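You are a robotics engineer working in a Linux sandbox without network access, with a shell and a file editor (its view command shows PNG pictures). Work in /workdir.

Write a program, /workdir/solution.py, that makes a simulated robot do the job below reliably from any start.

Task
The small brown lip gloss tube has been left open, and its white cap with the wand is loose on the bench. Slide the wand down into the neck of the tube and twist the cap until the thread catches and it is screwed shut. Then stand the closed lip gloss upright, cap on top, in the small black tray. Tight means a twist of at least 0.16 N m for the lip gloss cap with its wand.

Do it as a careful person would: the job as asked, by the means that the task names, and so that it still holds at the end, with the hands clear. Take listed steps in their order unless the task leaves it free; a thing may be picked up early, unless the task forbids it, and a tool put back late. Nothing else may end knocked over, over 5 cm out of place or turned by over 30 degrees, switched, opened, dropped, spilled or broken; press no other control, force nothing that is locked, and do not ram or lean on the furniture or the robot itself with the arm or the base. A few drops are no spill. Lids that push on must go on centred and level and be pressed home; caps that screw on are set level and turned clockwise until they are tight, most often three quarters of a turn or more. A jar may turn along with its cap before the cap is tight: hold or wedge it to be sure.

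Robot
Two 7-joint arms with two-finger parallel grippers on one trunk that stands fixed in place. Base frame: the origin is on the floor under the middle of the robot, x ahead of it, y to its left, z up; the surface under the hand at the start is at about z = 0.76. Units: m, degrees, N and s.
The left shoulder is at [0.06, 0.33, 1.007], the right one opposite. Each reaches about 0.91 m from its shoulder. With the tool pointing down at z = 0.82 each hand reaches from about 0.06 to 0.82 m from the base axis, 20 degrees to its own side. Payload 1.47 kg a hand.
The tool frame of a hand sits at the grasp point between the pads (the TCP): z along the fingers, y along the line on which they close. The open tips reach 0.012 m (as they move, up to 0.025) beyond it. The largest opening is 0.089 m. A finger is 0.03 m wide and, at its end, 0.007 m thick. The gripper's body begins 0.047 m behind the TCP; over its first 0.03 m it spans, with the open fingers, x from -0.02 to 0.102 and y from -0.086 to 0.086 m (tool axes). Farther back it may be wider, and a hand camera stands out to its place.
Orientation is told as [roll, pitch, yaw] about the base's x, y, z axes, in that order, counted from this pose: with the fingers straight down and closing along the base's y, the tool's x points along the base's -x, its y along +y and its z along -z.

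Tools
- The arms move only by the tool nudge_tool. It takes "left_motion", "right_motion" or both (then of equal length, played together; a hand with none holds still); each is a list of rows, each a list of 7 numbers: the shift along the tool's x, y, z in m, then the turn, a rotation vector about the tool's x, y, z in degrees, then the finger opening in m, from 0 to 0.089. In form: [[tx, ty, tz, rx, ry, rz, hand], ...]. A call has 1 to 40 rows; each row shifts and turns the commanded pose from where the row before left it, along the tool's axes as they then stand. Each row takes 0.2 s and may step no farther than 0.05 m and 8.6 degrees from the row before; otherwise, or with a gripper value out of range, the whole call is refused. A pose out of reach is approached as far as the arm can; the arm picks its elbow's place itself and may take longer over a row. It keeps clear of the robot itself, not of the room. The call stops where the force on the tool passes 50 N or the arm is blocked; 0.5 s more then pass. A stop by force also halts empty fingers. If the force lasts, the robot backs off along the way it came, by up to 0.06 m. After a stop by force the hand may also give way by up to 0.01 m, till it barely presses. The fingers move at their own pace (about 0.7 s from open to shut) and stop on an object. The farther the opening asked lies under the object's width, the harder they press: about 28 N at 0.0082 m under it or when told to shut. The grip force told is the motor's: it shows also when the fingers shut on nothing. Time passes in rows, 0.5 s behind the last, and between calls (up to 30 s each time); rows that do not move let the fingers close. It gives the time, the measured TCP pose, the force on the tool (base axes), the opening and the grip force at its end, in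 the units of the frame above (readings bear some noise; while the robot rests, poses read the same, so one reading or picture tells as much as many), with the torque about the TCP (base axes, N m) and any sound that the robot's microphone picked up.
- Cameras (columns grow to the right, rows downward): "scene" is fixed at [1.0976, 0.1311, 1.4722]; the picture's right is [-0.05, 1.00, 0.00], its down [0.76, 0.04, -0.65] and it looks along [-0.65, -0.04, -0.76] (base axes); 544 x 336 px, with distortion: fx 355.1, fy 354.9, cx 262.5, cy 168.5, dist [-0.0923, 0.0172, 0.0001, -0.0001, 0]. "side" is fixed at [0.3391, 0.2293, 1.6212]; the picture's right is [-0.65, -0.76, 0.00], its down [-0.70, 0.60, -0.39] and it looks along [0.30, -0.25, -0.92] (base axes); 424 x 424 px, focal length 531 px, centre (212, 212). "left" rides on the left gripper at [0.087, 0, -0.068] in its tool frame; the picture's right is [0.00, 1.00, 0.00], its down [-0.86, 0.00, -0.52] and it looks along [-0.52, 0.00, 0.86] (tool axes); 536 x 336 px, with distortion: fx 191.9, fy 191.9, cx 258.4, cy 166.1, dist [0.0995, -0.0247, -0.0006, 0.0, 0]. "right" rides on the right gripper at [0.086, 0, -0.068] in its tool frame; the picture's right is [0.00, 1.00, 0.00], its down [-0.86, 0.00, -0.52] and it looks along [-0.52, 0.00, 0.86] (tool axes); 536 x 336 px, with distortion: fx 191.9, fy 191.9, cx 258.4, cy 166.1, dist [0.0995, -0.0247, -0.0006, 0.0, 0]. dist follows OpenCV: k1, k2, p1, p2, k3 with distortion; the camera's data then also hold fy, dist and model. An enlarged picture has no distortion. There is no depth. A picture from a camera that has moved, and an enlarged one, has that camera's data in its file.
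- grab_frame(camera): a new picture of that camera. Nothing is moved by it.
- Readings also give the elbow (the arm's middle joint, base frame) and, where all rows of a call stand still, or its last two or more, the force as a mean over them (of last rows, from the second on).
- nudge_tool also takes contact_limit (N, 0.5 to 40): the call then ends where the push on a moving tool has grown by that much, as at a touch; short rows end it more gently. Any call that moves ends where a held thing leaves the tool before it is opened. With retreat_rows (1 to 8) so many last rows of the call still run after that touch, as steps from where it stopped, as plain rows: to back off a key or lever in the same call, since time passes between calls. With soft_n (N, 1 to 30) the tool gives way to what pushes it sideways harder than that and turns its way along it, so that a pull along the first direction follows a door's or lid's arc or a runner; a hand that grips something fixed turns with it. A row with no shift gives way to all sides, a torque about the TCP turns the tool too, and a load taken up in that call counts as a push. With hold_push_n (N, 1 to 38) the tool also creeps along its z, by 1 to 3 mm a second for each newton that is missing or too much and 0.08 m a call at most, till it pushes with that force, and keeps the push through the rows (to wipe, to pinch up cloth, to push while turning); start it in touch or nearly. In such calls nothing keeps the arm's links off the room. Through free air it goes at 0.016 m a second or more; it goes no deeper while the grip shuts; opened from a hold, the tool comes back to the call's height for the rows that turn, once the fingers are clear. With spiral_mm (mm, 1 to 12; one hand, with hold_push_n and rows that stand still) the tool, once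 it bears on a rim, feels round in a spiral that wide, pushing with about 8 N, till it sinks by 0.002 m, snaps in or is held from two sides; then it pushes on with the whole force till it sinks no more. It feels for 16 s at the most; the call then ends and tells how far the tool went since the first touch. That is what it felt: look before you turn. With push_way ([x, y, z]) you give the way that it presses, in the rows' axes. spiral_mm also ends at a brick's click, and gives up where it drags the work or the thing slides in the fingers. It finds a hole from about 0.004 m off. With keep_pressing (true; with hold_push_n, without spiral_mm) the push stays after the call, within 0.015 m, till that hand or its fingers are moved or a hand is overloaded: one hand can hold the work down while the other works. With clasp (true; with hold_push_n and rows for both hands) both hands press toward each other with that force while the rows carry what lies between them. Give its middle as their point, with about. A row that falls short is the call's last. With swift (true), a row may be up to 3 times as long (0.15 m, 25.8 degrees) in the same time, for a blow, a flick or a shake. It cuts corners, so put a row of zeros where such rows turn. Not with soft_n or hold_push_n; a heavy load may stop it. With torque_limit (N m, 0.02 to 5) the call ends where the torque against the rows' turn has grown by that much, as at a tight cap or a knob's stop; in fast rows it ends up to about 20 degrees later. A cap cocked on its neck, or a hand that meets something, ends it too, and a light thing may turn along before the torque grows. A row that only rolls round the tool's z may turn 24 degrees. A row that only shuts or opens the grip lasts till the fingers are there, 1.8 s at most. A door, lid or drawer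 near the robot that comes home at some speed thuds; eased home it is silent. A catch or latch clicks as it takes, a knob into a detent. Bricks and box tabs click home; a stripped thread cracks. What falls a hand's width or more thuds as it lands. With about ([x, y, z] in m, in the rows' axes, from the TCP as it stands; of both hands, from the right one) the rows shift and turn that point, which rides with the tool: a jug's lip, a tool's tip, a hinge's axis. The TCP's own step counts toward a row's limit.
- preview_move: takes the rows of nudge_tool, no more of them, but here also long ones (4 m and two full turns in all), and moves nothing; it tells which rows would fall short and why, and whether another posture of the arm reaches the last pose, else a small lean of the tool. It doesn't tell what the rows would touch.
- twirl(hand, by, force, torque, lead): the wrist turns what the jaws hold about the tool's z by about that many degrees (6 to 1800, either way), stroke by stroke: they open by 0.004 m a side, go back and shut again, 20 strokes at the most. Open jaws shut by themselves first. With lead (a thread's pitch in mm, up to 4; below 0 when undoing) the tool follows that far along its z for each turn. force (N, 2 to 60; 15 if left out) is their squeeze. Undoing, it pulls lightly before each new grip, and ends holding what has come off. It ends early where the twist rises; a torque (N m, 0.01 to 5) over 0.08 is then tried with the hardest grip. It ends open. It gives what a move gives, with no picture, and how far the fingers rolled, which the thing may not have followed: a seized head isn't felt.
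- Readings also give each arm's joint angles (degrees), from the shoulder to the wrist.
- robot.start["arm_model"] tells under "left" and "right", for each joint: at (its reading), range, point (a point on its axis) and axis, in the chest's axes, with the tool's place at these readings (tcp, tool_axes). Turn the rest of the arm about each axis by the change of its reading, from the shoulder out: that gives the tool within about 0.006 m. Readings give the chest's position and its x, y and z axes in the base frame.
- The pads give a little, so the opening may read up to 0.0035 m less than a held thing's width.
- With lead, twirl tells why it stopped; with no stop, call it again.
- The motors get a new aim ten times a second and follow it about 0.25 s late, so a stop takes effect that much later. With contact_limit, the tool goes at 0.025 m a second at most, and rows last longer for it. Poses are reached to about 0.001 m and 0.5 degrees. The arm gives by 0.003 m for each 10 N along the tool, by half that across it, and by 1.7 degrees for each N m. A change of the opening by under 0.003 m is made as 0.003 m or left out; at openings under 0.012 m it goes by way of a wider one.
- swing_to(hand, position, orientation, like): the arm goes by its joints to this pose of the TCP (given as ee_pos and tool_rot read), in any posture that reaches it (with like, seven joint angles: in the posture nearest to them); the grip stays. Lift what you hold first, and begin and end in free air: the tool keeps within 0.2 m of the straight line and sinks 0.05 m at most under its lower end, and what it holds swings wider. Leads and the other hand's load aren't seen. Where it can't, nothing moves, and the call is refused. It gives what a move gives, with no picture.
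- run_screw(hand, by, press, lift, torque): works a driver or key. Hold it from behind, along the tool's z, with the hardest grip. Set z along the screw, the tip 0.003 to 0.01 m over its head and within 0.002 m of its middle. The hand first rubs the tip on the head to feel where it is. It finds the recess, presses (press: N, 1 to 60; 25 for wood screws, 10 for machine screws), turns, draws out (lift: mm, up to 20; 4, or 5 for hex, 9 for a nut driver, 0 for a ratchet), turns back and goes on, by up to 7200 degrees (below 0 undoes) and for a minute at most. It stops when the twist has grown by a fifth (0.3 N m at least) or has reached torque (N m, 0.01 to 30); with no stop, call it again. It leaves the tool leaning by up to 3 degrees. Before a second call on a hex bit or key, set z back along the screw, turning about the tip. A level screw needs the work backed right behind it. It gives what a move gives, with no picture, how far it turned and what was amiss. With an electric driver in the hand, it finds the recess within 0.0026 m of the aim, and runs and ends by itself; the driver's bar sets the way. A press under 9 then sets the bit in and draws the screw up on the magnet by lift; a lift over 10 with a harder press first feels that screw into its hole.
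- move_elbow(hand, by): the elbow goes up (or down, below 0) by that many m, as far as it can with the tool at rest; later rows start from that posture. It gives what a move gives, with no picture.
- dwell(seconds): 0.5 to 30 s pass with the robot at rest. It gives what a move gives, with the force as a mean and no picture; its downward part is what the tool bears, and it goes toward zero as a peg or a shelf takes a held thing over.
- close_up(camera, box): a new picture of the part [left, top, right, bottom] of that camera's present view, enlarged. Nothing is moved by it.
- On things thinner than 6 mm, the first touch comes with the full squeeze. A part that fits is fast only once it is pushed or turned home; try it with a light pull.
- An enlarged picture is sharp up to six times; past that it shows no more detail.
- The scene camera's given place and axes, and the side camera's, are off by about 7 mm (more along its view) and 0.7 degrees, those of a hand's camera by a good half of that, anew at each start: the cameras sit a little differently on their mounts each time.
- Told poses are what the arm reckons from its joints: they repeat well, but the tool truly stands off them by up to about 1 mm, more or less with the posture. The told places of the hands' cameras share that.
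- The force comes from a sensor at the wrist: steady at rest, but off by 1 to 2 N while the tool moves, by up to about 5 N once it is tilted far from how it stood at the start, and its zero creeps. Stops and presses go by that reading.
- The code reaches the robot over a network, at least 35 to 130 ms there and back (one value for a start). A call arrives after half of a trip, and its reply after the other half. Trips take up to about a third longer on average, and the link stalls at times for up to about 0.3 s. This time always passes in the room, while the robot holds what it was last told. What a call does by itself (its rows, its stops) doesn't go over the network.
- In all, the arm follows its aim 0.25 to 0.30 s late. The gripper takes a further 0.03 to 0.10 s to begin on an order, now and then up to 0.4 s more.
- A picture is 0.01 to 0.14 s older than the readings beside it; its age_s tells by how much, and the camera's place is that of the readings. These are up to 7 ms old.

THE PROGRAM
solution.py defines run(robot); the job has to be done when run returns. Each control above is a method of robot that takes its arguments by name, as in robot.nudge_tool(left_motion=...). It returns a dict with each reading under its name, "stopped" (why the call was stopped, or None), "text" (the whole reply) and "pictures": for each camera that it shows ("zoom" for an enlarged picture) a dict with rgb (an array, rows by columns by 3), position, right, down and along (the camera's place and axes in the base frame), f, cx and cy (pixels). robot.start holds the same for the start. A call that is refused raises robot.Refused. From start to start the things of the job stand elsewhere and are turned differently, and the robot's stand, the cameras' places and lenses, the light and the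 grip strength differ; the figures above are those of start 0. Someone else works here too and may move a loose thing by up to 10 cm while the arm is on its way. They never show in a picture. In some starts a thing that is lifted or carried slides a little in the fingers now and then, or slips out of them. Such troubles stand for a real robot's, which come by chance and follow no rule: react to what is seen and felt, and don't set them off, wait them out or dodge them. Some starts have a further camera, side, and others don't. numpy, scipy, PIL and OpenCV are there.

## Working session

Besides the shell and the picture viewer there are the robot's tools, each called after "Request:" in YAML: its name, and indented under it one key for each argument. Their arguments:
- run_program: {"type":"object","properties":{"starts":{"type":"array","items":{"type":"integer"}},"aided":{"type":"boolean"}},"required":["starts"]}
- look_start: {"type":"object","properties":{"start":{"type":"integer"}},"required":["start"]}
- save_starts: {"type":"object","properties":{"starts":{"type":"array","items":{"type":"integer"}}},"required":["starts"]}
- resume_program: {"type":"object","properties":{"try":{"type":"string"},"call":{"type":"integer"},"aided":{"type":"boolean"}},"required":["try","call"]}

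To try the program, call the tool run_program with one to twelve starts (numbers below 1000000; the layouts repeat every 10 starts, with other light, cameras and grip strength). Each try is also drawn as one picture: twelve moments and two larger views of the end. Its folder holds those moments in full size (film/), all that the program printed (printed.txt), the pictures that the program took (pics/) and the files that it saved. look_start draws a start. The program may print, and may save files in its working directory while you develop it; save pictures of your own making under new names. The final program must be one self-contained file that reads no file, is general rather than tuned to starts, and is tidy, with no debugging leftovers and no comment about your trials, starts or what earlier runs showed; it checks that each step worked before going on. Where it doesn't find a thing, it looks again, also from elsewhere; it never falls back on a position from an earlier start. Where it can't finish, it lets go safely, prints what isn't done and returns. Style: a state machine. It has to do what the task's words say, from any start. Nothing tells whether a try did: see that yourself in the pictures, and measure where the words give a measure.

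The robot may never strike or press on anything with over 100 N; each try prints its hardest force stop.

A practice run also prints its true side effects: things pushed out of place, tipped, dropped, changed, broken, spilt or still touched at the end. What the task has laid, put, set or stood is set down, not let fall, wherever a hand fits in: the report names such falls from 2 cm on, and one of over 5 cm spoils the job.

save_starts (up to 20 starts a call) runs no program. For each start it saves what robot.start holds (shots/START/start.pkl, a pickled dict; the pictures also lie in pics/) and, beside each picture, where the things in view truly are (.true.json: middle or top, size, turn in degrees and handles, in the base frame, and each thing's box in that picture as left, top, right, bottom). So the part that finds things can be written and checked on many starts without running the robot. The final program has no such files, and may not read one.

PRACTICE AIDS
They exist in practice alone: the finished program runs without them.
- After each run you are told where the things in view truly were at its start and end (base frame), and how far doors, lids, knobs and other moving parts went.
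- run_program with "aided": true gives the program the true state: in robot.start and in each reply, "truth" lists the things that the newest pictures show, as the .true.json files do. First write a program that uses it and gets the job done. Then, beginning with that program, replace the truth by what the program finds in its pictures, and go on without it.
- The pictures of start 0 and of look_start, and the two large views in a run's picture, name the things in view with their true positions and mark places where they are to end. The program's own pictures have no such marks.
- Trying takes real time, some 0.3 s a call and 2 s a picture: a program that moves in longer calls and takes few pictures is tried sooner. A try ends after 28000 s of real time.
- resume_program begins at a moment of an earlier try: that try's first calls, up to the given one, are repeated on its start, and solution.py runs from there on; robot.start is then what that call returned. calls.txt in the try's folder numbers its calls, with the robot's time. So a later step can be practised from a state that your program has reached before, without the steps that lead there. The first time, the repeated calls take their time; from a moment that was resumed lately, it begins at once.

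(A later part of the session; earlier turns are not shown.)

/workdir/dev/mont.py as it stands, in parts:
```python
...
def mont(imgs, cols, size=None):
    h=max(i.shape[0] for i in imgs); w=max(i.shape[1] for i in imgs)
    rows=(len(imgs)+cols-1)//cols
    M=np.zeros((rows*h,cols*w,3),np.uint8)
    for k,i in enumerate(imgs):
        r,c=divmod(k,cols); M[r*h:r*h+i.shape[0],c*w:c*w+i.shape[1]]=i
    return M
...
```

```bash
cd /workdir/runs/016_start0; head -6 printed.txt | cut -c1-330
```

```text
shut yaw -67.8 Tz -0.01 -0.14 tube 39.0 cap -131.0 rel -170.0 0.0136 0.0136 27.8 right joints allow a turn about the tool's z of: [260.0, -110.0]
run yaw 102.2 Tz -0.01 -0.03 tube 39.0 cap 39.0 rel 0.0 0.0136 0.0136 27.8 right joints allow a turn about the tool's z of: [70.0, -300.0]
0.05 yaw 105.9 Tz -0.01 -0.05 tube 39.0 cap 23.0 rel -16.0 0.0136 0.0136 28.0 ght hand): the torque grew by the amount asked; the commanded pose is now the measured one
0.08 yaw 124.2 Tz -0.09 0.0 tube 40.0 cap 21.0 rel -19.0 0.0133 0.0136 28.3 ght hand): the torque grew by the amount asked; the commanded pose is now the measured one
0.1 yaw 143.1 Tz -0.08 0.0 tube 40.0 cap 19.0 rel -21.0 0.0136 0.0136 27.8 ght hand): the torque grew by the amount asked; the commanded pose is now the measured one
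0.12 yaw 152.6 Tz 0.06 -0.12 tube 39.0 cap 18.0 rel -21.0 0.0133 0.0136 27.8 ght hand): the torque grew by the amount asked; the commanded pose is now the measured one
```

```bash
mkdir -p /workdir/dev/src; cd /workdir; cat > dev/src/00_head.py <<'E'
"""Close the lip gloss and stand it upright in the black tray.

One hand (the holder) takes the tube and turns it upright. The other (the
capper) takes the cap, slides the wand into the neck, lets go, comes back from
above and screws the cap tight. It then takes the closed lip gloss over and
sets it down in the tray. Each state checks its result and names the next one.
"""
import warnings

import cv2
import numpy as np
from scipy.optimize import least_squares
from scipy.spatial.transform import Rotation

UP = np.array([0.0, 0.0, 1.0])
TOOL_DOWN = np.diag([-1.0, 1.0, -1.0])


class Trouble(Exception):
    """A step did not work; the message says which and how."""


# ---------------------------------------------------------------- geometry

def unit(v):
    v = np.asarray(v, float)
    return v / np.linalg.norm(v)


def spin(degrees):
    """Rotation matrix of a rotation vector given in degrees."""
    return cv2.Rodrigues(np.radians(np.asarray(degrees, float)))[0]


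def spin_of(matrix):
    """Rotation vector, in degrees, of a rotation matrix."""
    return np.degrees(Rotation.from_matrix(matrix).as_rotvec())


def angle_between(a, b):
    return float(np.degrees(np.arctan2(np.linalg.norm(np.cross(a, b)), np.dot(a, b))))


def spin_onto(a, b):
    """The smallest rotation that takes direction a to direction b."""
    axis = np.cross(a, b)
    return spin(axis / max(np.linalg.norm(axis), 1e-12) * angle_between(a, b))


def level(azimuth):
    return np.array([np.cos(np.radians(azimuth)), np.sin(np.radians(azimuth)), 0.0])


def azimuth_of(v):
    return float(np.degrees(np.arctan2(v[1], v[0])))


def wrap(degrees):
    return (degrees + 180.0) % 360.0 - 180.0


def pointing(azimuth, dip):
    """Tool axes: fingers toward azimuth, dip degrees under level, camera on top."""
    z = level(azimuth) * np.cos(np.radians(dip)) - UP * np.sin(np.radians(dip))
    y = level(azimuth - 90.0)
    return np.stack([np.cross(y, z), y, z], axis=1)

E
cat > dev/src/20_arm.py <<'E'

# -------------------------------------------------------------------- arms

class Arm:
    """One arm: its readings, its commanded pose, its moves and its camera."""

    def __init__(self, rig, name):
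        start = rig.robot.start
        self.rig, self.name = rig, name
        self.side = 1.0 if name == "right" else -1.0
        model = start["arm_model"][name]
        chest, origin = np.array(start["chest axes"]).T, np.array(start["chest position"])
        self.zero, self.limits = np.array(model["at"]), np.array(model["range"])
        self.points = np.array(model["point"]) @ chest.T + origin
        self.axes = np.array([unit(a) for a in model["axis"]]) @ chest.T
        self.tcp_zero = chest @ np.array(model["tcp"]) + origin
        self.rot_zero = Rotation.from_matrix(chest @ np.array(model["tool_axes"]).T).as_matrix()
        self.shoulder = self.points[0]
        self.opening = min(self.width, FULL_OPENING)
        self.aim = self.pose
        self.camera_shift = np.zeros(3)

    def read(self, key):
        return np.array(self.rig.readings[f"{self.name}_{key}"], float)

    @property
    def pose(self):
        rot = Rotation.from_euler("xyz", self.read("tool_rot"), degrees=True)
        return self.read("ee_pos"), rot.as_matrix() @ TOOL_DOWN

    @property
    def width(self):
        return float(self.read("width"))

    def distance(self, point):
        """Level distance from the shoulder."""
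        return float(np.linalg.norm((point - self.shoulder)[:2]))

    def forward(self, joints):
        """Tool pose and the joints' points and axes at these joint angles."""
        rot, shift, points, axes = np.eye(3), np.zeros(3), [], []
        for point, axis, change in zip(self.points, self.axes, joints - self.zero):
            points.append(rot @ point + shift)
            axes.append(rot @ axis)
            step = spin(axis * change)
            shift, rot = shift + rot @ (point - step @ point), rot @ step
        return rot @ self.tcp_zero + shift, rot @ self.rot_zero, np.array(points), np.array(axes)

    def inverse(self, position, rot, joints):
        """Joint angles for this pose near the given ones."""
        joints = np.array(joints, float)
        for _ in range(60):
            p, r, points, axes = self.forward(joints)
            error = np.r_[position - p, 0.3 * np.radians(spin_of(rot @ r.T))]
            jac = np.vstack([np.cross(axes, p - points).T, 0.3 * axes.T])
            step = np.degrees(jac.T @ np.linalg.solve(jac @ jac.T + 1e-4 * np.eye(6), error))
            joints = np.clip(joints + step / max(1.0, np.abs(step).max() / 15.0),
                             self.limits[:, 0] + 2.0, self.limits[:, 1] - 2.0)
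        return joints

    def play(self, rows, **options):
        """Play rows; returns why the robot stopped, or None."""
        for first in range(0, len(rows), 40):
            part = [[float(x) for x in row] for row in rows[first:first + 40]]
            stopped = self.rig.call("nudge_tool", **{self.name + "_motion": part}, **options)["stopped"]
            if stopped:
                self.aim = self.pose
                return stopped
        return None

    def glide(self, source, position, rot, step, **options):
        """Straight rows that take the source pose to the given one."""
        shift, turn = position - source[0], spin_of(source[1].T @ rot)
        count = max(1, int(np.ceil(np.linalg.norm(shift) / step)), int(np.ceil(np.linalg.norm(turn) / 7.0)))
        rows = [[*((source[1] @ spin(turn * i / count)).T @ shift / count), *(turn / count), self.opening]
                for i in range(count)]
        self.aim = (position, rot)
        return self.play(rows, **options)

    def move(self, position=None, rot=None, step=0.03, within=0.002, tries=2):
        """Move through free air and check that the tool arrived."""
        position = self.aim[0] if position is None else np.asarray(position, float)
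        rot = self.aim[1] if rot is None else rot
        source = self.aim
        for _ in range(1 + tries):
            stopped = self.glide(source, position, rot, step)
            if stopped:
                raise Trouble(f"the {self.name} hand was {stopped}")
            source = self.pose
            off, askew = np.linalg.norm(source[0] - position), np.linalg.norm(spin_of(source[1].T @ rot))
            if off < within and askew < 1.0:
                return
        if off > max(0.004, within) or askew > 2.0:
            self.aim = source
            raise Trouble(f"the {self.name} hand fell {off * 1000:.0f} mm and {askew:.0f} degrees short")

    def feel(self, position, limit, step=0.003):
        """Move gently toward a position; True if something was touched on the way."""
        return self.glide(self.aim, np.asarray(position, float), self.aim[1], step, contact_limit=limit) is not None

    def roll(self, degrees, pace=22.0, **options):
        """Turn about the tool's z."""
        count = max(1, int(np.ceil(abs(degrees) / pace)))
        self.aim = (self.aim[0], self.aim[1] @ spin([0.0, 0.0, degrees]))
        return self.play([[0, 0, 0, 0, 0, degrees / count, self.opening]] * count, **options)

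    def roll_toward(self, rot, position=None):
        """Roll as near to these axes as rolling gets, the way round that the last joint allows."""
        between = self.aim[1].T @ rot
        degrees = np.degrees(np.arctan2(between[1, 0] - between[0, 1], between[0, 0] + between[1, 1]))
        sweep = 0.0
        if position is not None:
            sweep = azimuth_of(position - self.shoulder) - azimuth_of(self.aim[0] - self.shoulder)
        joint = self.read("joint angles")[6]
        goal = wrap(joint + self.side * (degrees + sweep)) - self.side * sweep
        degrees = self.side * (np.clip(goal, -165.0, 165.0) - joint)
        if abs(degrees) > 15.0:
            stopped = self.roll(degrees)
            if stopped:
                raise Trouble(f"the {self.name} hand was {stopped}")

    def grip(self, opening):
        self.opening = opening
        self.play([[0, 0, 0, 0, 0, 0, opening]])

    def swing(self, position, rot, posture):
        """Go by the joints to this pose, in a posture like the given one; False if refused."""
        with warnings.catch_warnings():
            warnings.simplefilter("ignore")
            angles = Rotation.from_matrix(rot @ TOOL_DOWN).as_euler("xyz", degrees=True)
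        try:
            self.rig.call("swing_to", hand=self.name, position=[float(x) for x in position],
                          orientation=angles.tolist(), like=self.inverse(position, rot, posture).tolist())
        except self.rig.robot.Refused:
            return False
        self.aim = self.pose
        return True


class Rig:
    """The robot: its newest readings, its two arms and its cameras."""

    def __init__(self, robot):
        self.robot, self.readings = robot, robot.start
        self.arms = {name: Arm(self, name) for name in ("left", "right")}
        self.frames = dict(robot.start["pictures"])

    def call(self, tool, **arguments):
        reply = getattr(self.robot, tool)(**arguments)
        if "left_ee_pos" in reply:
            self.readings = reply
        return reply

    def view_of(self, camera, picture):
        arm = self.arms.get(camera)
        return View(picture, arm.pose[1] @ arm.camera_shift if arm else np.zeros(3))

    def look(self, camera):
        """A whole picture of this camera."""
        return self.view_of(camera, self.call("grab_frame", camera=camera)["pictures"][camera])

    def look_at(self, camera, points, whole=None):
        """An enlarged picture around these points, or None if they are out of view."""
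        whole = whole or self.look(camera)
        points = np.atleast_2d(points)
        if whole.depth(points).min() < 0.02:
            return None
        pixels = whole.project(points)
        size = np.array(whole.rgb.shape[1::-1], float)
        low, high = np.clip(pixels.min(0), 0, size), np.clip(pixels.max(0), 0, size)
        if (high - low).min() < 4:
            return None
        half = size / 2 * min(1.0, max(((high - low) / size).max(), 1 / 6))
        middle = np.clip((low + high) / 2, half, size - half)
        box = [int(round(x)) for x in (*(middle - half), *(middle + half))]
        return self.view_of(camera, self.call("close_up", camera=camera, box=box)["pictures"]["zoom"])

E
cat > dev/src/10_view.py <<'E'

# ------------------------------------------------------------------ vision

class View:
    """A picture and where its camera stood."""

    def __init__(self, picture, shift):
        self.rgb = np.asarray(picture["rgb"], np.float32)
        self.origin = np.asarray(picture["position"], float) + shift
        self.axes = np.array([picture["right"], picture["down"], picture["along"]], float)
        self.focal = np.array([picture["f"], picture.get("fy", picture["f"])], float)
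        self.centre = np.array([picture["cx"], picture["cy"]], float)
        self.dist = np.asarray(picture.get("dist", np.zeros(5)), float)

    def depth(self, points):
        return (np.asarray(points) - self.origin) @ self.axes[2]

    def project(self, points):
        local = (np.asarray(points) - self.origin) @ self.axes.T
        depth = np.maximum(local[..., 2], 1e-3)
        x, y = local[..., 0] / depth, local[..., 1] / depth
        k1, k2, p1, p2, k3 = self.dist
        r2 = np.minimum(x * x + y * y, 2.5)
        gain = 1 + r2 * (k1 + r2 * (k2 + r2 * k3))
        bent = [x * gain + 2 * p1 * x * y + p2 * (r2 + 2 * x * x), y * gain + 2 * p2 * x * y + p1 * (r2 + 2 * y * y)]
        return np.stack(bent, axis=-1) * self.focal + self.centre

E
cat > dev/collect.py <<'E'
import pickle
FULL_OPENING=0.089
TUBE='lip gloss'; CAP='lip gloss cap with its wand'
LOG=[]
def run(robot):
    rig=Rig(robot); L,R=rig.arms['left'],rig.arms['right']
    tag=['']; call0=rig.call; T={}
    def call(tool,**a):
        r=call0(tool,**a)
        for t in r.get('truth') or []:
            if t['name'] in(TUBE,CAP,'black make-up tray'): T[t['name']]=t
        if tool in('grab_frame','close_up'):
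            LOG.append(dict(tag=tag[0],tool=tool,cam=a['camera'],pic=list(r['pictures'].values())[0],truth=dict(T),read={k:v for k,v in rig.readings.items() if k not in('pictures','truth','text')}))
        return r
    rig.call=call
    try: body(rig,L,R,tag,T)
    finally: pickle.dump(LOG,open('log.pkl','wb'))
def cube(c,r): return np.array(c)+r*np.array([[x,y,z] for x in(-1,1) for y in(-1,1) for z in(-1,1)])
def plane(a,x,z): return np.array([x,-a.side*(0.33-(x-0.06)*0.404),z])
def body(rig,L,R,tag,T):
    for a in sorted((L,R),key=lambda a:-abs(a.pose[0][1])):
        print('swing',a.swing(np.array([0.56,-a.side*0.19,1.0]),TOOL_DOWN,[16,10,0,105,0,70,-164]),a.read('joint angles'))
    for a in (L,R):
        tag[0]='survey'; w=rig.look(a.name)
        for y in(-0.12,0.12): rig.look_at(a.name,[[x,y+d,0.767] for x in(0.45,0.75) for d in(-0.14,0.14)],w)
        p,r=a.pose
        tag[0]='open'; rig.look_at(a.name,[p+r@[x,y,z] for x in(0.025,-0.015) for y in(-0.062,0.062) for z in(0.015,)],w)
        a.grip(0.04); tag[0]='f40'; rig.look_at(a.name,[p+r@[x,y,z] for x in(0.025,-0.015) for y in(-0.04,0.04) for z in(0.025,-0.01)],w)
    tag[0]='survey'; w=rig.look('scene'); rig.look_at('scene',[[x,y,0.767] for x in(0.45,0.8) for y in(-0.3,0.3)],w)
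    tray=np.array(T['black make-up tray']['top'])
    C,H=(L,R) if L.distance(tray)<R.distance(tray) else (R,L)
    for a,name,off in((H,TUBE,-0.010),(C,CAP,0.026)):
        for i in range(3):
            t=T[name]; up=level(t['yaw']-90); c=np.array(t['centre']); rot=pointing(t['yaw']-90,90)
            p=c+off*up; p[2]=0.83
            a.move(p,rot); tag[0]='hover_'+name[-4:]; w=rig.look(a.name); rig.look_at(a.name,cube(c,np.array([0.05,0.05,0.007])),w)
            if np.linalg.norm(np.array(T[name]['centre'])-c)<0.002: break
            print('moved',name,c,T[name])
        p[2]=0.7865; a.move(p,within=0.001); 
        tag[0]='low_'+name[-4:]; rig.look_at(a.name,cube(c,np.array([0.04,0.03,0.007])))
        a.grip(0); print(name,a.name,a.width,a.read('gripper_force'),a.read('joint angles'))
        p[2]=0.83; a.move(p)
        tag[0]='held_'+name[-4:]; rig.look_at(a.name,cube(c+[0,0,0.043],np.array([0.04,0.03,0.007])))
        a.move([0.56,-a.side*0.19,0.97])
        a.roll_toward(pointing(a.side*16,90))
        a.move([0.62,-a.side*0.17,1.0],pointing(a.side*16,0)); print(a.read('joint angles'))
    A=np.array([0.57,0,0.98]); rh=pointing(H.side*55,0); rc=pointing(C.side*50,0)
    H.move(A-0.0195*rh[:,2],rh); print(H.read('joint angles'))
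    pc=A+[0,0,0.115]-0.0195*rc[:,2]
    C.move(pc-0.045*rc[:,2]-[0,0,0.04]+0.035*C.side*rc[:,1],rc); print(C.read('joint angles'))
    tag[0]='stage1'
    for a in(H,C):
        w=rig.look(a.name); rig.look_at(a.name,cube(A+[0,0,0.01],np.array([0.012,0.012,0.035])),w)
    C.move(pc)
    tag[0]='stage2'
    for a in(H,C):
        w=rig.look(a.name); rig.look_at(a.name,cube(A+[0,0,0.055],np.array([0.012,0.012,0.045])),w); rig.look_at(a.name,cube(A+[0,0,0.048],np.array([0.008,0.008,0.02])),w)
    print(T[TUBE],T[CAP])
E
cat dev/src/00_head.py dev/src/10_view.py dev/src/20_arm.py dev/collect.py > solution.py
```

```text
(no output)
```

Request:
run_program:
  starts: [1,3]
  aided: true

```text
start 1: the program ran to its end; ended at 49 s after 59 calls; force stops 0; side effects: lip gloss is still touched; lip gloss/cap is still touched; picture: runs/017_start1/film.png
truly, at the start (base frame, m): lip gloss middle [0.54, 0.07, 0.767], turned -90.0 degrees; black make-up tray top [0.681, 0.108, 0.763], turned 149.0 degrees; lip gloss cap with its wand middle [0.559, -0.05, 0.767], turned -90.0 degrees; eye pencil middle [0.869, -0.068, 0.835], turned -89.0 degrees; make-up tray middle [0.681, 0.108, 0.772], turned 149.0 degrees; lip crayon middle [0.894, -0.067, 0.827], turned -91.0 degrees; blusher brush middle [0.914, -0.071, 0.833], turned -89.0 degrees; slim lipstick cap middle [0.886, 0.007, 0.828], turned 170.0 degrees; liner brush middle [0.945, -0.084, 0.847], turned -89.0 degrees; lipstick cap middle [0.887, 0.031, 0.816], turned 172.0 degrees; lipstick cap middle [0.913, 0.027, 0.814], turned 176.0 degrees; lipstick cap middle [0.888, 0.056, 0.806], turned 174.0 degrees
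truly, at the end (base frame, m): lip gloss middle [0.571, 0.001, 0.992], turned 136.0 degrees; black make-up tray top [0.681, 0.108, 0.763], turned 149.0 degrees; lip gloss cap with its wand middle [0.571, 0.0, 1.068], turned 22.0 degrees; make-up tray middle [0.681, 0.108, 0.772], turned 149.0 degrees; eye pencil middle [0.869, -0.068, 0.835], turned -89.0 degrees; slim lipstick cap middle [0.886, 0.007, 0.828], turned 170.0 degrees; lipstick cap middle [0.887, 0.031, 0.816], turned 172.0 degrees; lip crayon middle [0.894, -0.067, 0.827], turned -91.0 degrees; lipstick cap middle [0.888, 0.056, 0.806], turned 174.0 degrees; blusher brush middle [0.914, -0.071, 0.833], turned -89.0 degrees; lipstick cap middle [0.913, 0.027, 0.814], turned 176.0 degrees; lipstick cap middle [0.912, 0.052, 0.808], turned 169.0 degrees; liner brush middle [0.945, -0.084, 0.847], turned -89.0 degrees; mini mascara cap with its wand middle [0.937, 0.024, 0.796], turned 172.0 degrees; blue lip balm cap middle [0.943, 0.049, 0.804], turned 172.0 degrees; concealer stick cap middle [0.972, 0.025, 0.835], turned 172.0 degrees
swing True [  14.5    8.6    1.3  101.    -0.3   70.7 -164.2]
swing True [ 1.580e+01  8.200e+00 -1.000e-01  1.015e+02  0.000e+00  7.030e+01
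 -1.643e+02]
lip gloss right 0.0136 27.8 [  33.4   43.5    7.5   84.9   -6.3   52.  -137.1]
[ 14.1  27.9   2.  139.   -0.3 -76.9  -0.9]
lip gloss cap with its wand left 0.0136 28.0 [  32.1   38.8    8.    93.2   -6.7   48.5 -137.1]
[ 12.2  28.3   4.  139.   -0.4 -77.3  -1.8]
[ 12.1  35.9   4.1 128.4 -40.9 -76.4   8.5]
[  5.2  19.9   4.  136.3 -44.  -71.4  15.3]
{'name': 'lip gloss', 'centre': [0.571, 0.001, 0.992], 'size': [0.014, 0.014, 0.061], 'yaw': 136.0, 'tilt': 0, 'foot_top_z': [0.961, 1.022]} {'name': 'lip gloss cap with its wand', 'centre': [0.571, 0.0, 1.068], 'size': [0.014, 0.014, 0.074], 'yaw': 22.0, 'tilt': 0, 'foot_top_z': [1.031, 1.105]}

start 3: the program crashed; ended at 17 s after 29 calls; force stops 0; side effects: none; picture: runs/017_start3/film.png
truly, at the start (base frame, m): lip gloss middle [0.49, 0.02, 0.767], turned -90.0 degrees; black make-up tray top [0.597, -0.216, 0.763], turned -71.0 degrees; make-up tray middle [0.597, -0.216, 0.772], turned -71.0 degrees; lip gloss cap with its wand middle [0.509, -0.1, 0.767], turned -90.0 degrees; eye pencil middle [0.819, -0.118, 0.835], turned -89.0 degrees; lipstick cap middle [0.838, 0.006, 0.806], turned 174.0 degrees; lipstick cap middle [0.837, -0.019, 0.816], turned 172.0 degrees; slim lipstick cap middle [0.836, -0.043, 0.828], turned 170.0 degrees; lipstick cap middle [0.862, 0.003, 0.808], turned 169.0 degrees; blusher brush middle [0.864, -0.121, 0.833], turned -89.0 degrees; lipstick cap middle [0.863, -0.023, 0.814], turned 176.0 degrees; liner brush middle [0.895, -0.134, 0.847], turned -89.0 degrees; blue lip balm cap middle [0.893, -0.001, 0.804], turned 172.0 degrees; mini mascara cap with its wand middle [0.887, -0.026, 0.796], turned 172.0 degrees
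truly, at the end (base frame, m): lip gloss middle [0.563, 0.203, 0.768], turned -81.0 degrees; black make-up tray top [0.597, -0.216, 0.763], turned -71.0 degrees; make-up tray middle [0.597, -0.216, 0.772], turned -71.0 degrees; lip gloss cap with its wand middle [0.509, -0.1, 0.767], turned -90.0 degrees; eye pencil middle [0.819, -0.118, 0.835], turned -89.0 degrees; lip crayon middle [0.844, -0.117, 0.827], turned -91.0 degrees; blusher brush middle [0.864, -0.121, 0.833], turned -89.0 degrees; slim lipstick cap middle [0.836, -0.043, 0.828], turned 170.0 degrees; lipstick cap middle [0.838, 0.006, 0.806], turned 174.0 degrees; liner brush middle [0.895, -0.134, 0.847], turned -89.0 degrees; lipstick cap middle [0.837, -0.019, 0.816], turned 172.0 degrees; lipstick cap middle [0.862, 0.003, 0.808], turned 169.0 degrees; blue lip balm cap middle [0.893, -0.001, 0.804], turned 172.0 degrees
swing True [ 1.370e+01  8.200e+00  1.900e+00  1.016e+02 -1.000e-01  7.010e+01
 -1.644e+02]
swing True [  14.2    8.4    1.5  101.3   -0.2   70.3 -164.3]
lip gloss left 0.0137 27.5 [  28.6   27.5    7.   112.1   -5.    40.7 -141.5]
Traceback (most recent call last):
  File "solution.py", line 287, in run
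    try: body(rig,L,R,tag,T)
         ~~~~^^^^^^^^^^^^^^^
  File "solution.py", line 315, in body
    a.move([0.56,-a.side*0.19,0.97])
    ~~~~~~^^^^^^^^^^^^^^^^^^^^^^^^^^
  File "solution.py", line 182, in move
    raise Trouble(f"the {self.name} hand was {stopped}")
<run_path>.Trouble: the left hand was stopped in row 8 (left hand): the held thing left the tool; the commanded pose is now the measured one
```

```bash
cd /workdir && ls && ls dev dev/src && cat dev/src/00_head.py dev/src/10_view.py dev/src/20_arm.py
```

```text
dev
pics
runs
shots
solution.py
start0
dev:
collect.py
e1.py
e10.py
e2.py
e3.py
e4.py
e5.py
e6.py
e7.py
e8.py
e9.py
lib0.py
m.png
m1.png
m2.png
mont.py
src

dev/src:
00_head.py
10_view.py
20_arm.py
"""Close the lip gloss and stand it upright in the black tray.

One hand (the holder) takes the tube and turns it upright. The other (the
capper) takes the cap, slides the wand into the neck, lets go, comes back from
above and screws the cap tight. It then takes the closed lip gloss over and
sets it down in the tray. Each state checks its result and names the next one.
"""
import warnings

import cv2
import numpy as np
from scipy.optimize import least_squares
from scipy.spatial.transform import Rotation

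UP = np.array([0.0, 0.0, 1.0])
TOOL_DOWN = np.diag([-1.0, 1.0, -1.0])


class Trouble(Exception):
    """A step did not work; the message says which and how."""


# ---------------------------------------------------------------- geometry

def unit(v):
    v = np.asarray(v, float)
    return v / np.linalg.norm(v)


def spin(degrees):
    """Rotation matrix of a rotation vector given in degrees."""
    return cv2.Rodrigues(np.radians(np.asarray(degrees, float)))[0]


def spin_of(matrix):
    """Rotation vector, in degrees, of a rotation matrix."""
    return np.degrees(Rotation.from_matrix(matrix).as_rotvec())


def angle_between(a, b):
    return float(np.degrees(np.arctan2(np.linalg.norm(np.cross(a, b)), np.dot(a, b))))


def spin_onto(a, b):
    """The smallest rotation that takes direction a to direction b."""
    axis = np.cross(a, b)
    return spin(axis / max(np.linalg.norm(axis), 1e-12) * angle_between(a, b))


def level(azimuth):
    return np.array([np.cos(np.radians(azimuth)), np.sin(np.radians(azimuth)), 0.0])


def azimuth_of(v):
    return float(np.degrees(np.arctan2(v[1], v[0])))


def wrap(degrees):
    return (degrees + 180.0) % 360.0 - 180.0


def pointing(azimuth, dip):
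    """Tool axes: fingers toward azimuth, dip degrees under level, camera on top."""
    z = level(azimuth) * np.cos(np.radians(dip)) - UP * np.sin(np.radians(dip))
    y = level(azimuth - 90.0)
    return np.stack([np.cross(y, z), y, z], axis=1)


# ------------------------------------------------------------------ vision

class View:
    """A picture and where its camera stood."""

    def __init__(self, picture, shift):
        self.rgb = np.asarray(picture["rgb"], np.float32)
        self.origin = np.asarray(picture["position"], float) + shift
        self.axes = np.array([picture["right"], picture["down"], picture["along"]], float)
        self.focal = np.array([picture["f"], picture.get("fy", picture["f"])], float)
        self.centre = np.array([picture["cx"], picture["cy"]], float)
        self.dist = np.asarray(picture.get("dist", np.zeros(5)), float)

    def depth(self, points):
        return (np.asarray(points) - self.origin) @ self.axes[2]

    def project(self, points):
        local = (np.asarray(points) - self.origin) @ self.axes.T
        depth = np.maximum(local[..., 2], 1e-3)
        x, y = local[..., 0] / depth, local[..., 1] / depth
        k1, k2, p1, p2, k3 = self.dist
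        r2 = np.minimum(x * x + y * y, 2.5)
        gain = 1 + r2 * (k1 + r2 * (k2 + r2 * k3))
        bent = [x * gain + 2 * p1 * x * y + p2 * (r2 + 2 * x * x), y * gain + 2 * p2 * x * y + p1 * (r2 + 2 * y * y)]
        return np.stack(bent, axis=-1) * self.focal + self.centre


# -------------------------------------------------------------------- arms

class Arm:
    """One arm: its readings, its commanded pose, its moves and its camera."""

    def __init__(self, rig, name):
        start = rig.robot.start
        self.rig, self.name = rig, name
        self.side = 1.0 if name == "right" else -1.0
        model = start["arm_model"][name]
        chest, origin = np.array(start["chest axes"]).T, np.array(start["chest position"])
        self.zero, self.limits = np.array(model["at"]), np.array(model["range"])
        self.points = np.array(model["point"]) @ chest.T + origin
        self.axes = np.array([unit(a) for a in model["axis"]]) @ chest.T
        self.tcp_zero = chest @ np.array(model["tcp"]) + origin
        self.rot_zero = Rotation.from_matrix(chest @ np.array(model["tool_axes"]).T).as_matrix()
        self.shoulder = self.points[0]
        self.opening = min(self.width, FULL_OPENING)
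        self.aim = self.pose
        self.camera_shift = np.zeros(3)

    def read(self, key):
        return np.array(self.rig.readings[f"{self.name}_{key}"], float)

    @property
    def pose(self):
        rot = Rotation.from_euler("xyz", self.read("tool_rot"), degrees=True)
        return self.read("ee_pos"), rot.as_matrix() @ TOOL_DOWN

    @property
    def width(self):
        return float(self.read("width"))

    def distance(self, point):
        """Level distance from the shoulder."""
        return float(np.linalg.norm((point - self.shoulder)[:2]))

    def forward(self, joints):
        """Tool pose and the joints' points and axes at these joint angles."""
        rot, shift, points, axes = np.eye(3), np.zeros(3), [], []
        for point, axis, change in zip(self.points, self.axes, joints - self.zero):
            points.append(rot @ point + shift)
            axes.append(rot @ axis)
            step = spin(axis * change)
            shift, rot = shift + rot @ (point - step @ point), rot @ step
        return rot @ self.tcp_zero + shift, rot @ self.rot_zero, np.array(points), np.array(axes)

    def inverse(self, position, rot, joints):
        """Joint angles for this pose near the given ones."""
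        joints = np.array(joints, float)
        for _ in range(60):
            p, r, points, axes = self.forward(joints)
            error = np.r_[position - p, 0.3 * np.radians(spin_of(rot @ r.T))]
            jac = np.vstack([np.cross(axes, p - points).T, 0.3 * axes.T])
            step = np.degrees(jac.T @ np.linalg.solve(jac @ jac.T + 1e-4 * np.eye(6), error))
            joints = np.clip(joints + step / max(1.0, np.abs(step).max() / 15.0),
                             self.limits[:, 0] + 2.0, self.limits[:, 1] - 2.0)
        return joints

    def play(self, rows, **options):
        """Play rows; returns why the robot stopped, or None."""
        for first in range(0, len(rows), 40):
            part = [[float(x) for x in row] for row in rows[first:first + 40]]
            stopped = self.rig.call("nudge_tool", **{self.name + "_motion": part}, **options)["stopped"]
            if stopped:
                self.aim = self.pose
                return stopped
        return None

    def glide(self, source, position, rot, step, **options):
        """Straight rows that take the source pose to the given one."""
        shift, turn = position - source[0], spin_of(source[1].T @ rot)
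        count = max(1, int(np.ceil(np.linalg.norm(shift) / step)), int(np.ceil(np.linalg.norm(turn) / 7.0)))
        rows = [[*((source[1] @ spin(turn * i / count)).T @ shift / count), *(turn / count), self.opening]
                for i in range(count)]
        self.aim = (position, rot)
        return self.play(rows, **options)

    def move(self, position=None, rot=None, step=0.03, within=0.002, tries=2):
        """Move through free air and check that the tool arrived."""
        position = self.aim[0] if position is None else np.asarray(position, float)
        rot = self.aim[1] if rot is None else rot
        source = self.aim
        for _ in range(1 + tries):
            stopped = self.glide(source, position, rot, step)
            if stopped:
                raise Trouble(f"the {self.name} hand was {stopped}")
            source = self.pose
            off, askew = np.linalg.norm(source[0] - position), np.linalg.norm(spin_of(source[1].T @ rot))
            if off < within and askew < 1.0:
                return
        if off > max(0.004, within) or askew > 2.0:
            self.aim = source
            raise Trouble(f"the {self.name} hand fell {off * 1000:.0f} mm and {askew:.0f} degrees short")

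    def feel(self, position, limit, step=0.003):
        """Move gently toward a position; True if something was touched on the way."""
        return self.glide(self.aim, np.asarray(position, float), self.aim[1], step, contact_limit=limit) is not None

    def roll(self, degrees, pace=22.0, **options):
        """Turn about the tool's z."""
        count = max(1, int(np.ceil(abs(degrees) / pace)))
        self.aim = (self.aim[0], self.aim[1] @ spin([0.0, 0.0, degrees]))
        return self.play([[0, 0, 0, 0, 0, degrees / count, self.opening]] * count, **options)

    def roll_toward(self, rot, position=None):
        """Roll as near to these axes as rolling gets, the way round that the last joint allows."""
        between = self.aim[1].T @ rot
        degrees = np.degrees(np.arctan2(between[1, 0] - between[0, 1], between[0, 0] + between[1, 1]))
        sweep = 0.0
        if position is not None:
            sweep = azimuth_of(position - self.shoulder) - azimuth_of(self.aim[0] - self.shoulder)
        joint = self.read("joint angles")[6]
        goal = wrap(joint + self.side * (degrees + sweep)) - self.side * sweep
        degrees = self.side * (np.clip(goal, -165.0, 165.0) - joint)
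        if abs(degrees) > 15.0:
            stopped = self.roll(degrees)
            if stopped:
                raise Trouble(f"the {self.name} hand was {stopped}")

    def grip(self, opening):
        self.opening = opening
        self.play([[0, 0, 0, 0, 0, 0, opening]])

    def swing(self, position, rot, posture):
        """Go by the joints to this pose, in a posture like the given one; False if refused."""
        with warnings.catch_warnings():
            warnings.simplefilter("ignore")
            angles = Rotation.from_matrix(rot @ TOOL_DOWN).as_euler("xyz", degrees=True)
        try:
            self.rig.call("swing_to", hand=self.name, position=[float(x) for x in position],
                          orientation=angles.tolist(), like=self.inverse(position, rot, posture).tolist())
        except self.rig.robot.Refused:
            return False
        self.aim = self.pose
        return True


class Rig:
    """The robot: its newest readings, its two arms and its cameras."""

    def __init__(self, robot):
        self.robot, self.readings = robot, robot.start
        self.arms = {name: Arm(self, name) for name in ("left", "right")}
        self.frames = dict(robot.start["pictures"])

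    def call(self, tool, **arguments):
        reply = getattr(self.robot, tool)(**arguments)
        if "left_ee_pos" in reply:
            self.readings = reply
        return reply

    def view_of(self, camera, picture):
        arm = self.arms.get(camera)
        return View(picture, arm.pose[1] @ arm.camera_shift if arm else np.zeros(3))

    def look(self, camera):
        """A whole picture of this camera."""
        return self.view_of(camera, self.call("grab_frame", camera=camera)["pictures"][camera])

    def look_at(self, camera, points, whole=None):
        """An enlarged picture around these points, or None if they are out of view."""
        whole = whole or self.look(camera)
        points = np.atleast_2d(points)
        if whole.depth(points).min() < 0.02:
            return None
        pixels = whole.project(points)
        size = np.array(whole.rgb.shape[1::-1], float)
        low, high = np.clip(pixels.min(0), 0, size), np.clip(pixels.max(0), 0, size)
        if (high - low).min() < 4:
            return None
        half = size / 2 * min(1.0, max(((high - low) / size).max(), 1 / 6))
        middle = np.clip((low + high) / 2, half, size - half)
        box = [int(round(x)) for x in (*(middle - half), *(middle + half))]
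        return self.view_of(camera, self.call("close_up", camera=camera, box=box)["pictures"]["zoom"])
```

```bash
cd /workdir && cat dev/collect.py && ls runs shots shots/0 shots/0/pics && cat dev/mont.py
```

```text
import pickle
FULL_OPENING=0.089
TUBE='lip gloss'; CAP='lip gloss cap with its wand'
LOG=[]
def run(robot):
    rig=Rig(robot); L,R=rig.arms['left'],rig.arms['right']
    tag=['']; call0=rig.call; T={}
    def call(tool,**a):
        r=call0(tool,**a)
        for t in r.get('truth') or []:
            if t['name'] in(TUBE,CAP,'black make-up tray'): T[t['name']]=t
        if tool in('grab_frame','close_up'):
            LOG.append(dict(tag=tag[0],tool=tool,cam=a['camera'],pic=list(r['pictures'].values())[0],truth=dict(T),read={k:v for k,v in rig.readings.items() if k not in('pictures','truth','text')}))
        return r
    rig.call=call
    try: body(rig,L,R,tag,T)
    finally: pickle.dump(LOG,open('log.pkl','wb'))
def cube(c,r): return np.array(c)+r*np.array([[x,y,z] for x in(-1,1) for y in(-1,1) for z in(-1,1)])
def plane(a,x,z): return np.array([x,-a.side*(0.33-(x-0.06)*0.404),z])
def body(rig,L,R,tag,T):
    for a in sorted((L,R),key=lambda a:-abs(a.pose[0][1])):
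        print('swing',a.swing(np.array([0.56,-a.side*0.19,1.0]),TOOL_DOWN,[16,10,0,105,0,70,-164]),a.read('joint angles'))
    for a in (L,R):
        tag[0]='survey'; w=rig.look(a.name)
        for y in(-0.12,0.12): rig.look_at(a.name,[[x,y+d,0.767] for x in(0.45,0.75) for d in(-0.14,0.14)],w)
        p,r=a.pose
        tag[0]='open'; rig.look_at(a.name,[p+r@[x,y,z] for x in(0.025,-0.015) for y in(-0.062,0.062) for z in(0.015,)],w)
        a.grip(0.04); tag[0]='f40'; rig.look_at(a.name,[p+r@[x,y,z] for x in(0.025,-0.015) for y in(-0.04,0.04) for z in(0.025,-0.01)],w)
    tag[0]='survey'; w=rig.look('scene'); rig.look_at('scene',[[x,y,0.767] for x in(0.45,0.8) for y in(-0.3,0.3)],w)
    tray=np.array(T['black make-up tray']['top'])
    C,H=(L,R) if L.distance(tray)<R.distance(tray) else (R,L)
    for a,name,off in((H,TUBE,-0.010),(C,CAP,0.026)):
        for i in range(3):
            t=T[name]; up=level(t['yaw']-90); c=np.array(t['centre']); rot=pointing(t['yaw']-90,90)
            p=c+off*up; p[2]=0.83
            a.move(p,rot); tag[0]='hover_'+name[-4:]; w=rig.look(a.name); rig.look_at(a.name,cube(c,np.array([0.05,0.05,0.007])),w)
            if np.linalg.norm(np.array(T[name]['centre'])-c)<0.002: break
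            print('moved',name,c,T[name])
        p[2]=0.7865; a.move(p,within=0.001); 
        tag[0]='low_'+name[-4:]; rig.look_at(a.name,cube(c,np.array([0.04,0.03,0.007])))
        a.grip(0); print(name,a.name,a.width,a.read('gripper_force'),a.read('joint angles'))
        p[2]=0.83; a.move(p)
        tag[0]='held_'+name[-4:]; rig.look_at(a.name,cube(c+[0,0,0.043],np.array([0.04,0.03,0.007])))
        a.move([0.56,-a.side*0.19,0.97])
        a.roll_toward(pointing(a.side*16,90))
        a.move([0.62,-a.side*0.17,1.0],pointing(a.side*16,0)); print(a.read('joint angles'))
    A=np.array([0.57,0,0.98]); rh=pointing(H.side*55,0); rc=pointing(C.side*50,0)
    H.move(A-0.0195*rh[:,2],rh); print(H.read('joint angles'))
    pc=A+[0,0,0.115]-0.0195*rc[:,2]
    C.move(pc-0.045*rc[:,2]-[0,0,0.04]+0.035*C.side*rc[:,1],rc); print(C.read('joint angles'))
    tag[0]='stage1'
    for a in(H,C):
        w=rig.look(a.name); rig.look_at(a.name,cube(A+[0,0,0.01],np.array([0.012,0.012,0.035])),w)
    C.move(pc)
    tag[0]='stage2'
    for a in(H,C):
        w=rig.look(a.name); rig.look_at(a.name,cube(A+[0,0,0.055],np.array([0.012,0.012,0.045])),w); rig.look_at(a.name,cube(A+[0,0,0.048],np.array([0.008,0.008,0.02])),w)
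    print(T[TUBE],T[CAP])
runs:
002_start0
003_start0
004_start0
005_start0
006_start11
007_start11
008_start0
009_start11
010_start0
011_start0
012_start0
013_start0
014_start0
015_start0
016_start0
017_start1
017_start3

shots:
0
1
10
11
12
13
14
15
16
17
18
19
2
3
4
5
6
7
8
9

shots/0:
pics
start.pkl

shots/0/pics:
000_left.json
000_left.png
000_left.true.json
000_right.json
000_right.png
000_right.true.json
000_scene.json
000_scene.png
000_scene.true.json
000_side.json
000_side.png
000_side.true.json
import sys, cv2, numpy as np
def mont(imgs, cols, size=None):
    h=max(i.shape[0] for i in imgs); w=max(i.shape[1] for i in imgs)
    rows=(len(imgs)+cols-1)//cols
    M=np.zeros((rows*h,cols*w,3),np.uint8)
    for k,i in enumerate(imgs):
        r,c=divmod(k,cols); M[r*h:r*h+i.shape[0],c*w:c*w+i.shape[1]]=i
    return M
if __name__=='__main__':
    out=sys.argv[1]; cols=int(sys.argv[2])
    cv2.imwrite(out,mont([cv2.imread(f) for f in sys.argv[3:]],cols))
```

```bash
cd /workdir && cat > dev/dump.py <<'EOF'
import sys,pickle,cv2,numpy as np
sys.path.insert(0,'dev')
from mont import mont
log=pickle.load(open(sys.argv[1]+'/log.pkl','rb'))
pat=sys.argv[2].split(',') if len(sys.argv)>2 else None
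ims=[]
for i,e in enumerate(log):
    if pat and not any(p in e['tag'] for p in pat): continue
    im=np.ascontiguousarray(np.array(e['pic']['rgb'],np.uint8)[...,::-1])
    cv2.putText(im,f"{i} {e['tag']} {e['cam']}",(4,14),0,0.5,(0,0,255),1)
    ims.append(im)
cv2.imwrite('dev/m.png',mont(ims,int(sys.argv[3]) if len(sys.argv)>3 else 3))
EOF
python3 dev/dump.py runs/017_start1 survey,open,f40 3; cp dev/m.png dev/m1.png; python3 dev/dump.py runs/017_start1 hover,low,held 3;  cp dev/m.png dev/m2.png; python3 dev/dump.py runs/017_start1 stage 3; cat runs/017_start3/printed.txt; cat runs/017_start1/printed.txt
```

```text
swing True [ 1.370e+01  8.200e+00  1.900e+00  1.016e+02 -1.000e-01  7.010e+01
 -1.644e+02]
swing True [  14.2    8.4    1.5  101.3   -0.2   70.3 -164.3]
lip gloss left 0.0137 27.5 [  28.6   27.5    7.   112.1   -5.    40.7 -141.5]
Traceback (most recent call last):
  File "solution.py", line 287, in run
    try: body(rig,L,R,tag,T)
         ~~~~^^^^^^^^^^^^^^^
  File "solution.py", line 315, in body
    a.move([0.56,-a.side*0.19,0.97])
    ~~~~~~^^^^^^^^^^^^^^^^^^^^^^^^^^
  File "solution.py", line 182, in move
    raise Trouble(f"the {self.name} hand was {stopped}")
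<run_path>.Trouble: the left hand was stopped in row 8 (left hand): the held thing left the tool; the commanded pose is now the measured one
swing True [  14.5    8.6    1.3  101.    -0.3   70.7 -164.2]
swing True [ 1.580e+01  8.200e+00 -1.000e-01  1.015e+02  0.000e+00  7.030e+01
 -1.643e+02]
lip gloss right 0.0136 27.8 [  33.4   43.5    7.5   84.9   -6.3   52.  -137.1]
[ 14.1  27.9   2.  139.   -0.3 -76.9  -0.9]
lip gloss cap with its wand left 0.0136 28.0 [  32.1   38.8    8.    93.2   -6.7   48.5 -137.1]
[ 12.2  28.3   4.  139.   -0.4 -77.3  -1.8]
[ 12.1  35.9   4.1 128.4 -40.9 -76.4   8.5]
[  5.2  19.9   4.  136.3 -44.  -71.4  15.3]
{'name': 'lip gloss', 'centre': [0.571, 0.001, 0.992], 'size': [0.014, 0.014, 0.061], 'yaw': 136.0, 'tilt': 0, 'foot_top_z': [0.961, 1.022]} {'name': 'lip gloss cap with its wand', 'centre': [0.571, 0.0, 1.068], 'size': [0.014, 0.014, 0.074], 'yaw': 22.0, 'tilt': 0, 'foot_top_z': [1.031, 1.105]}
```

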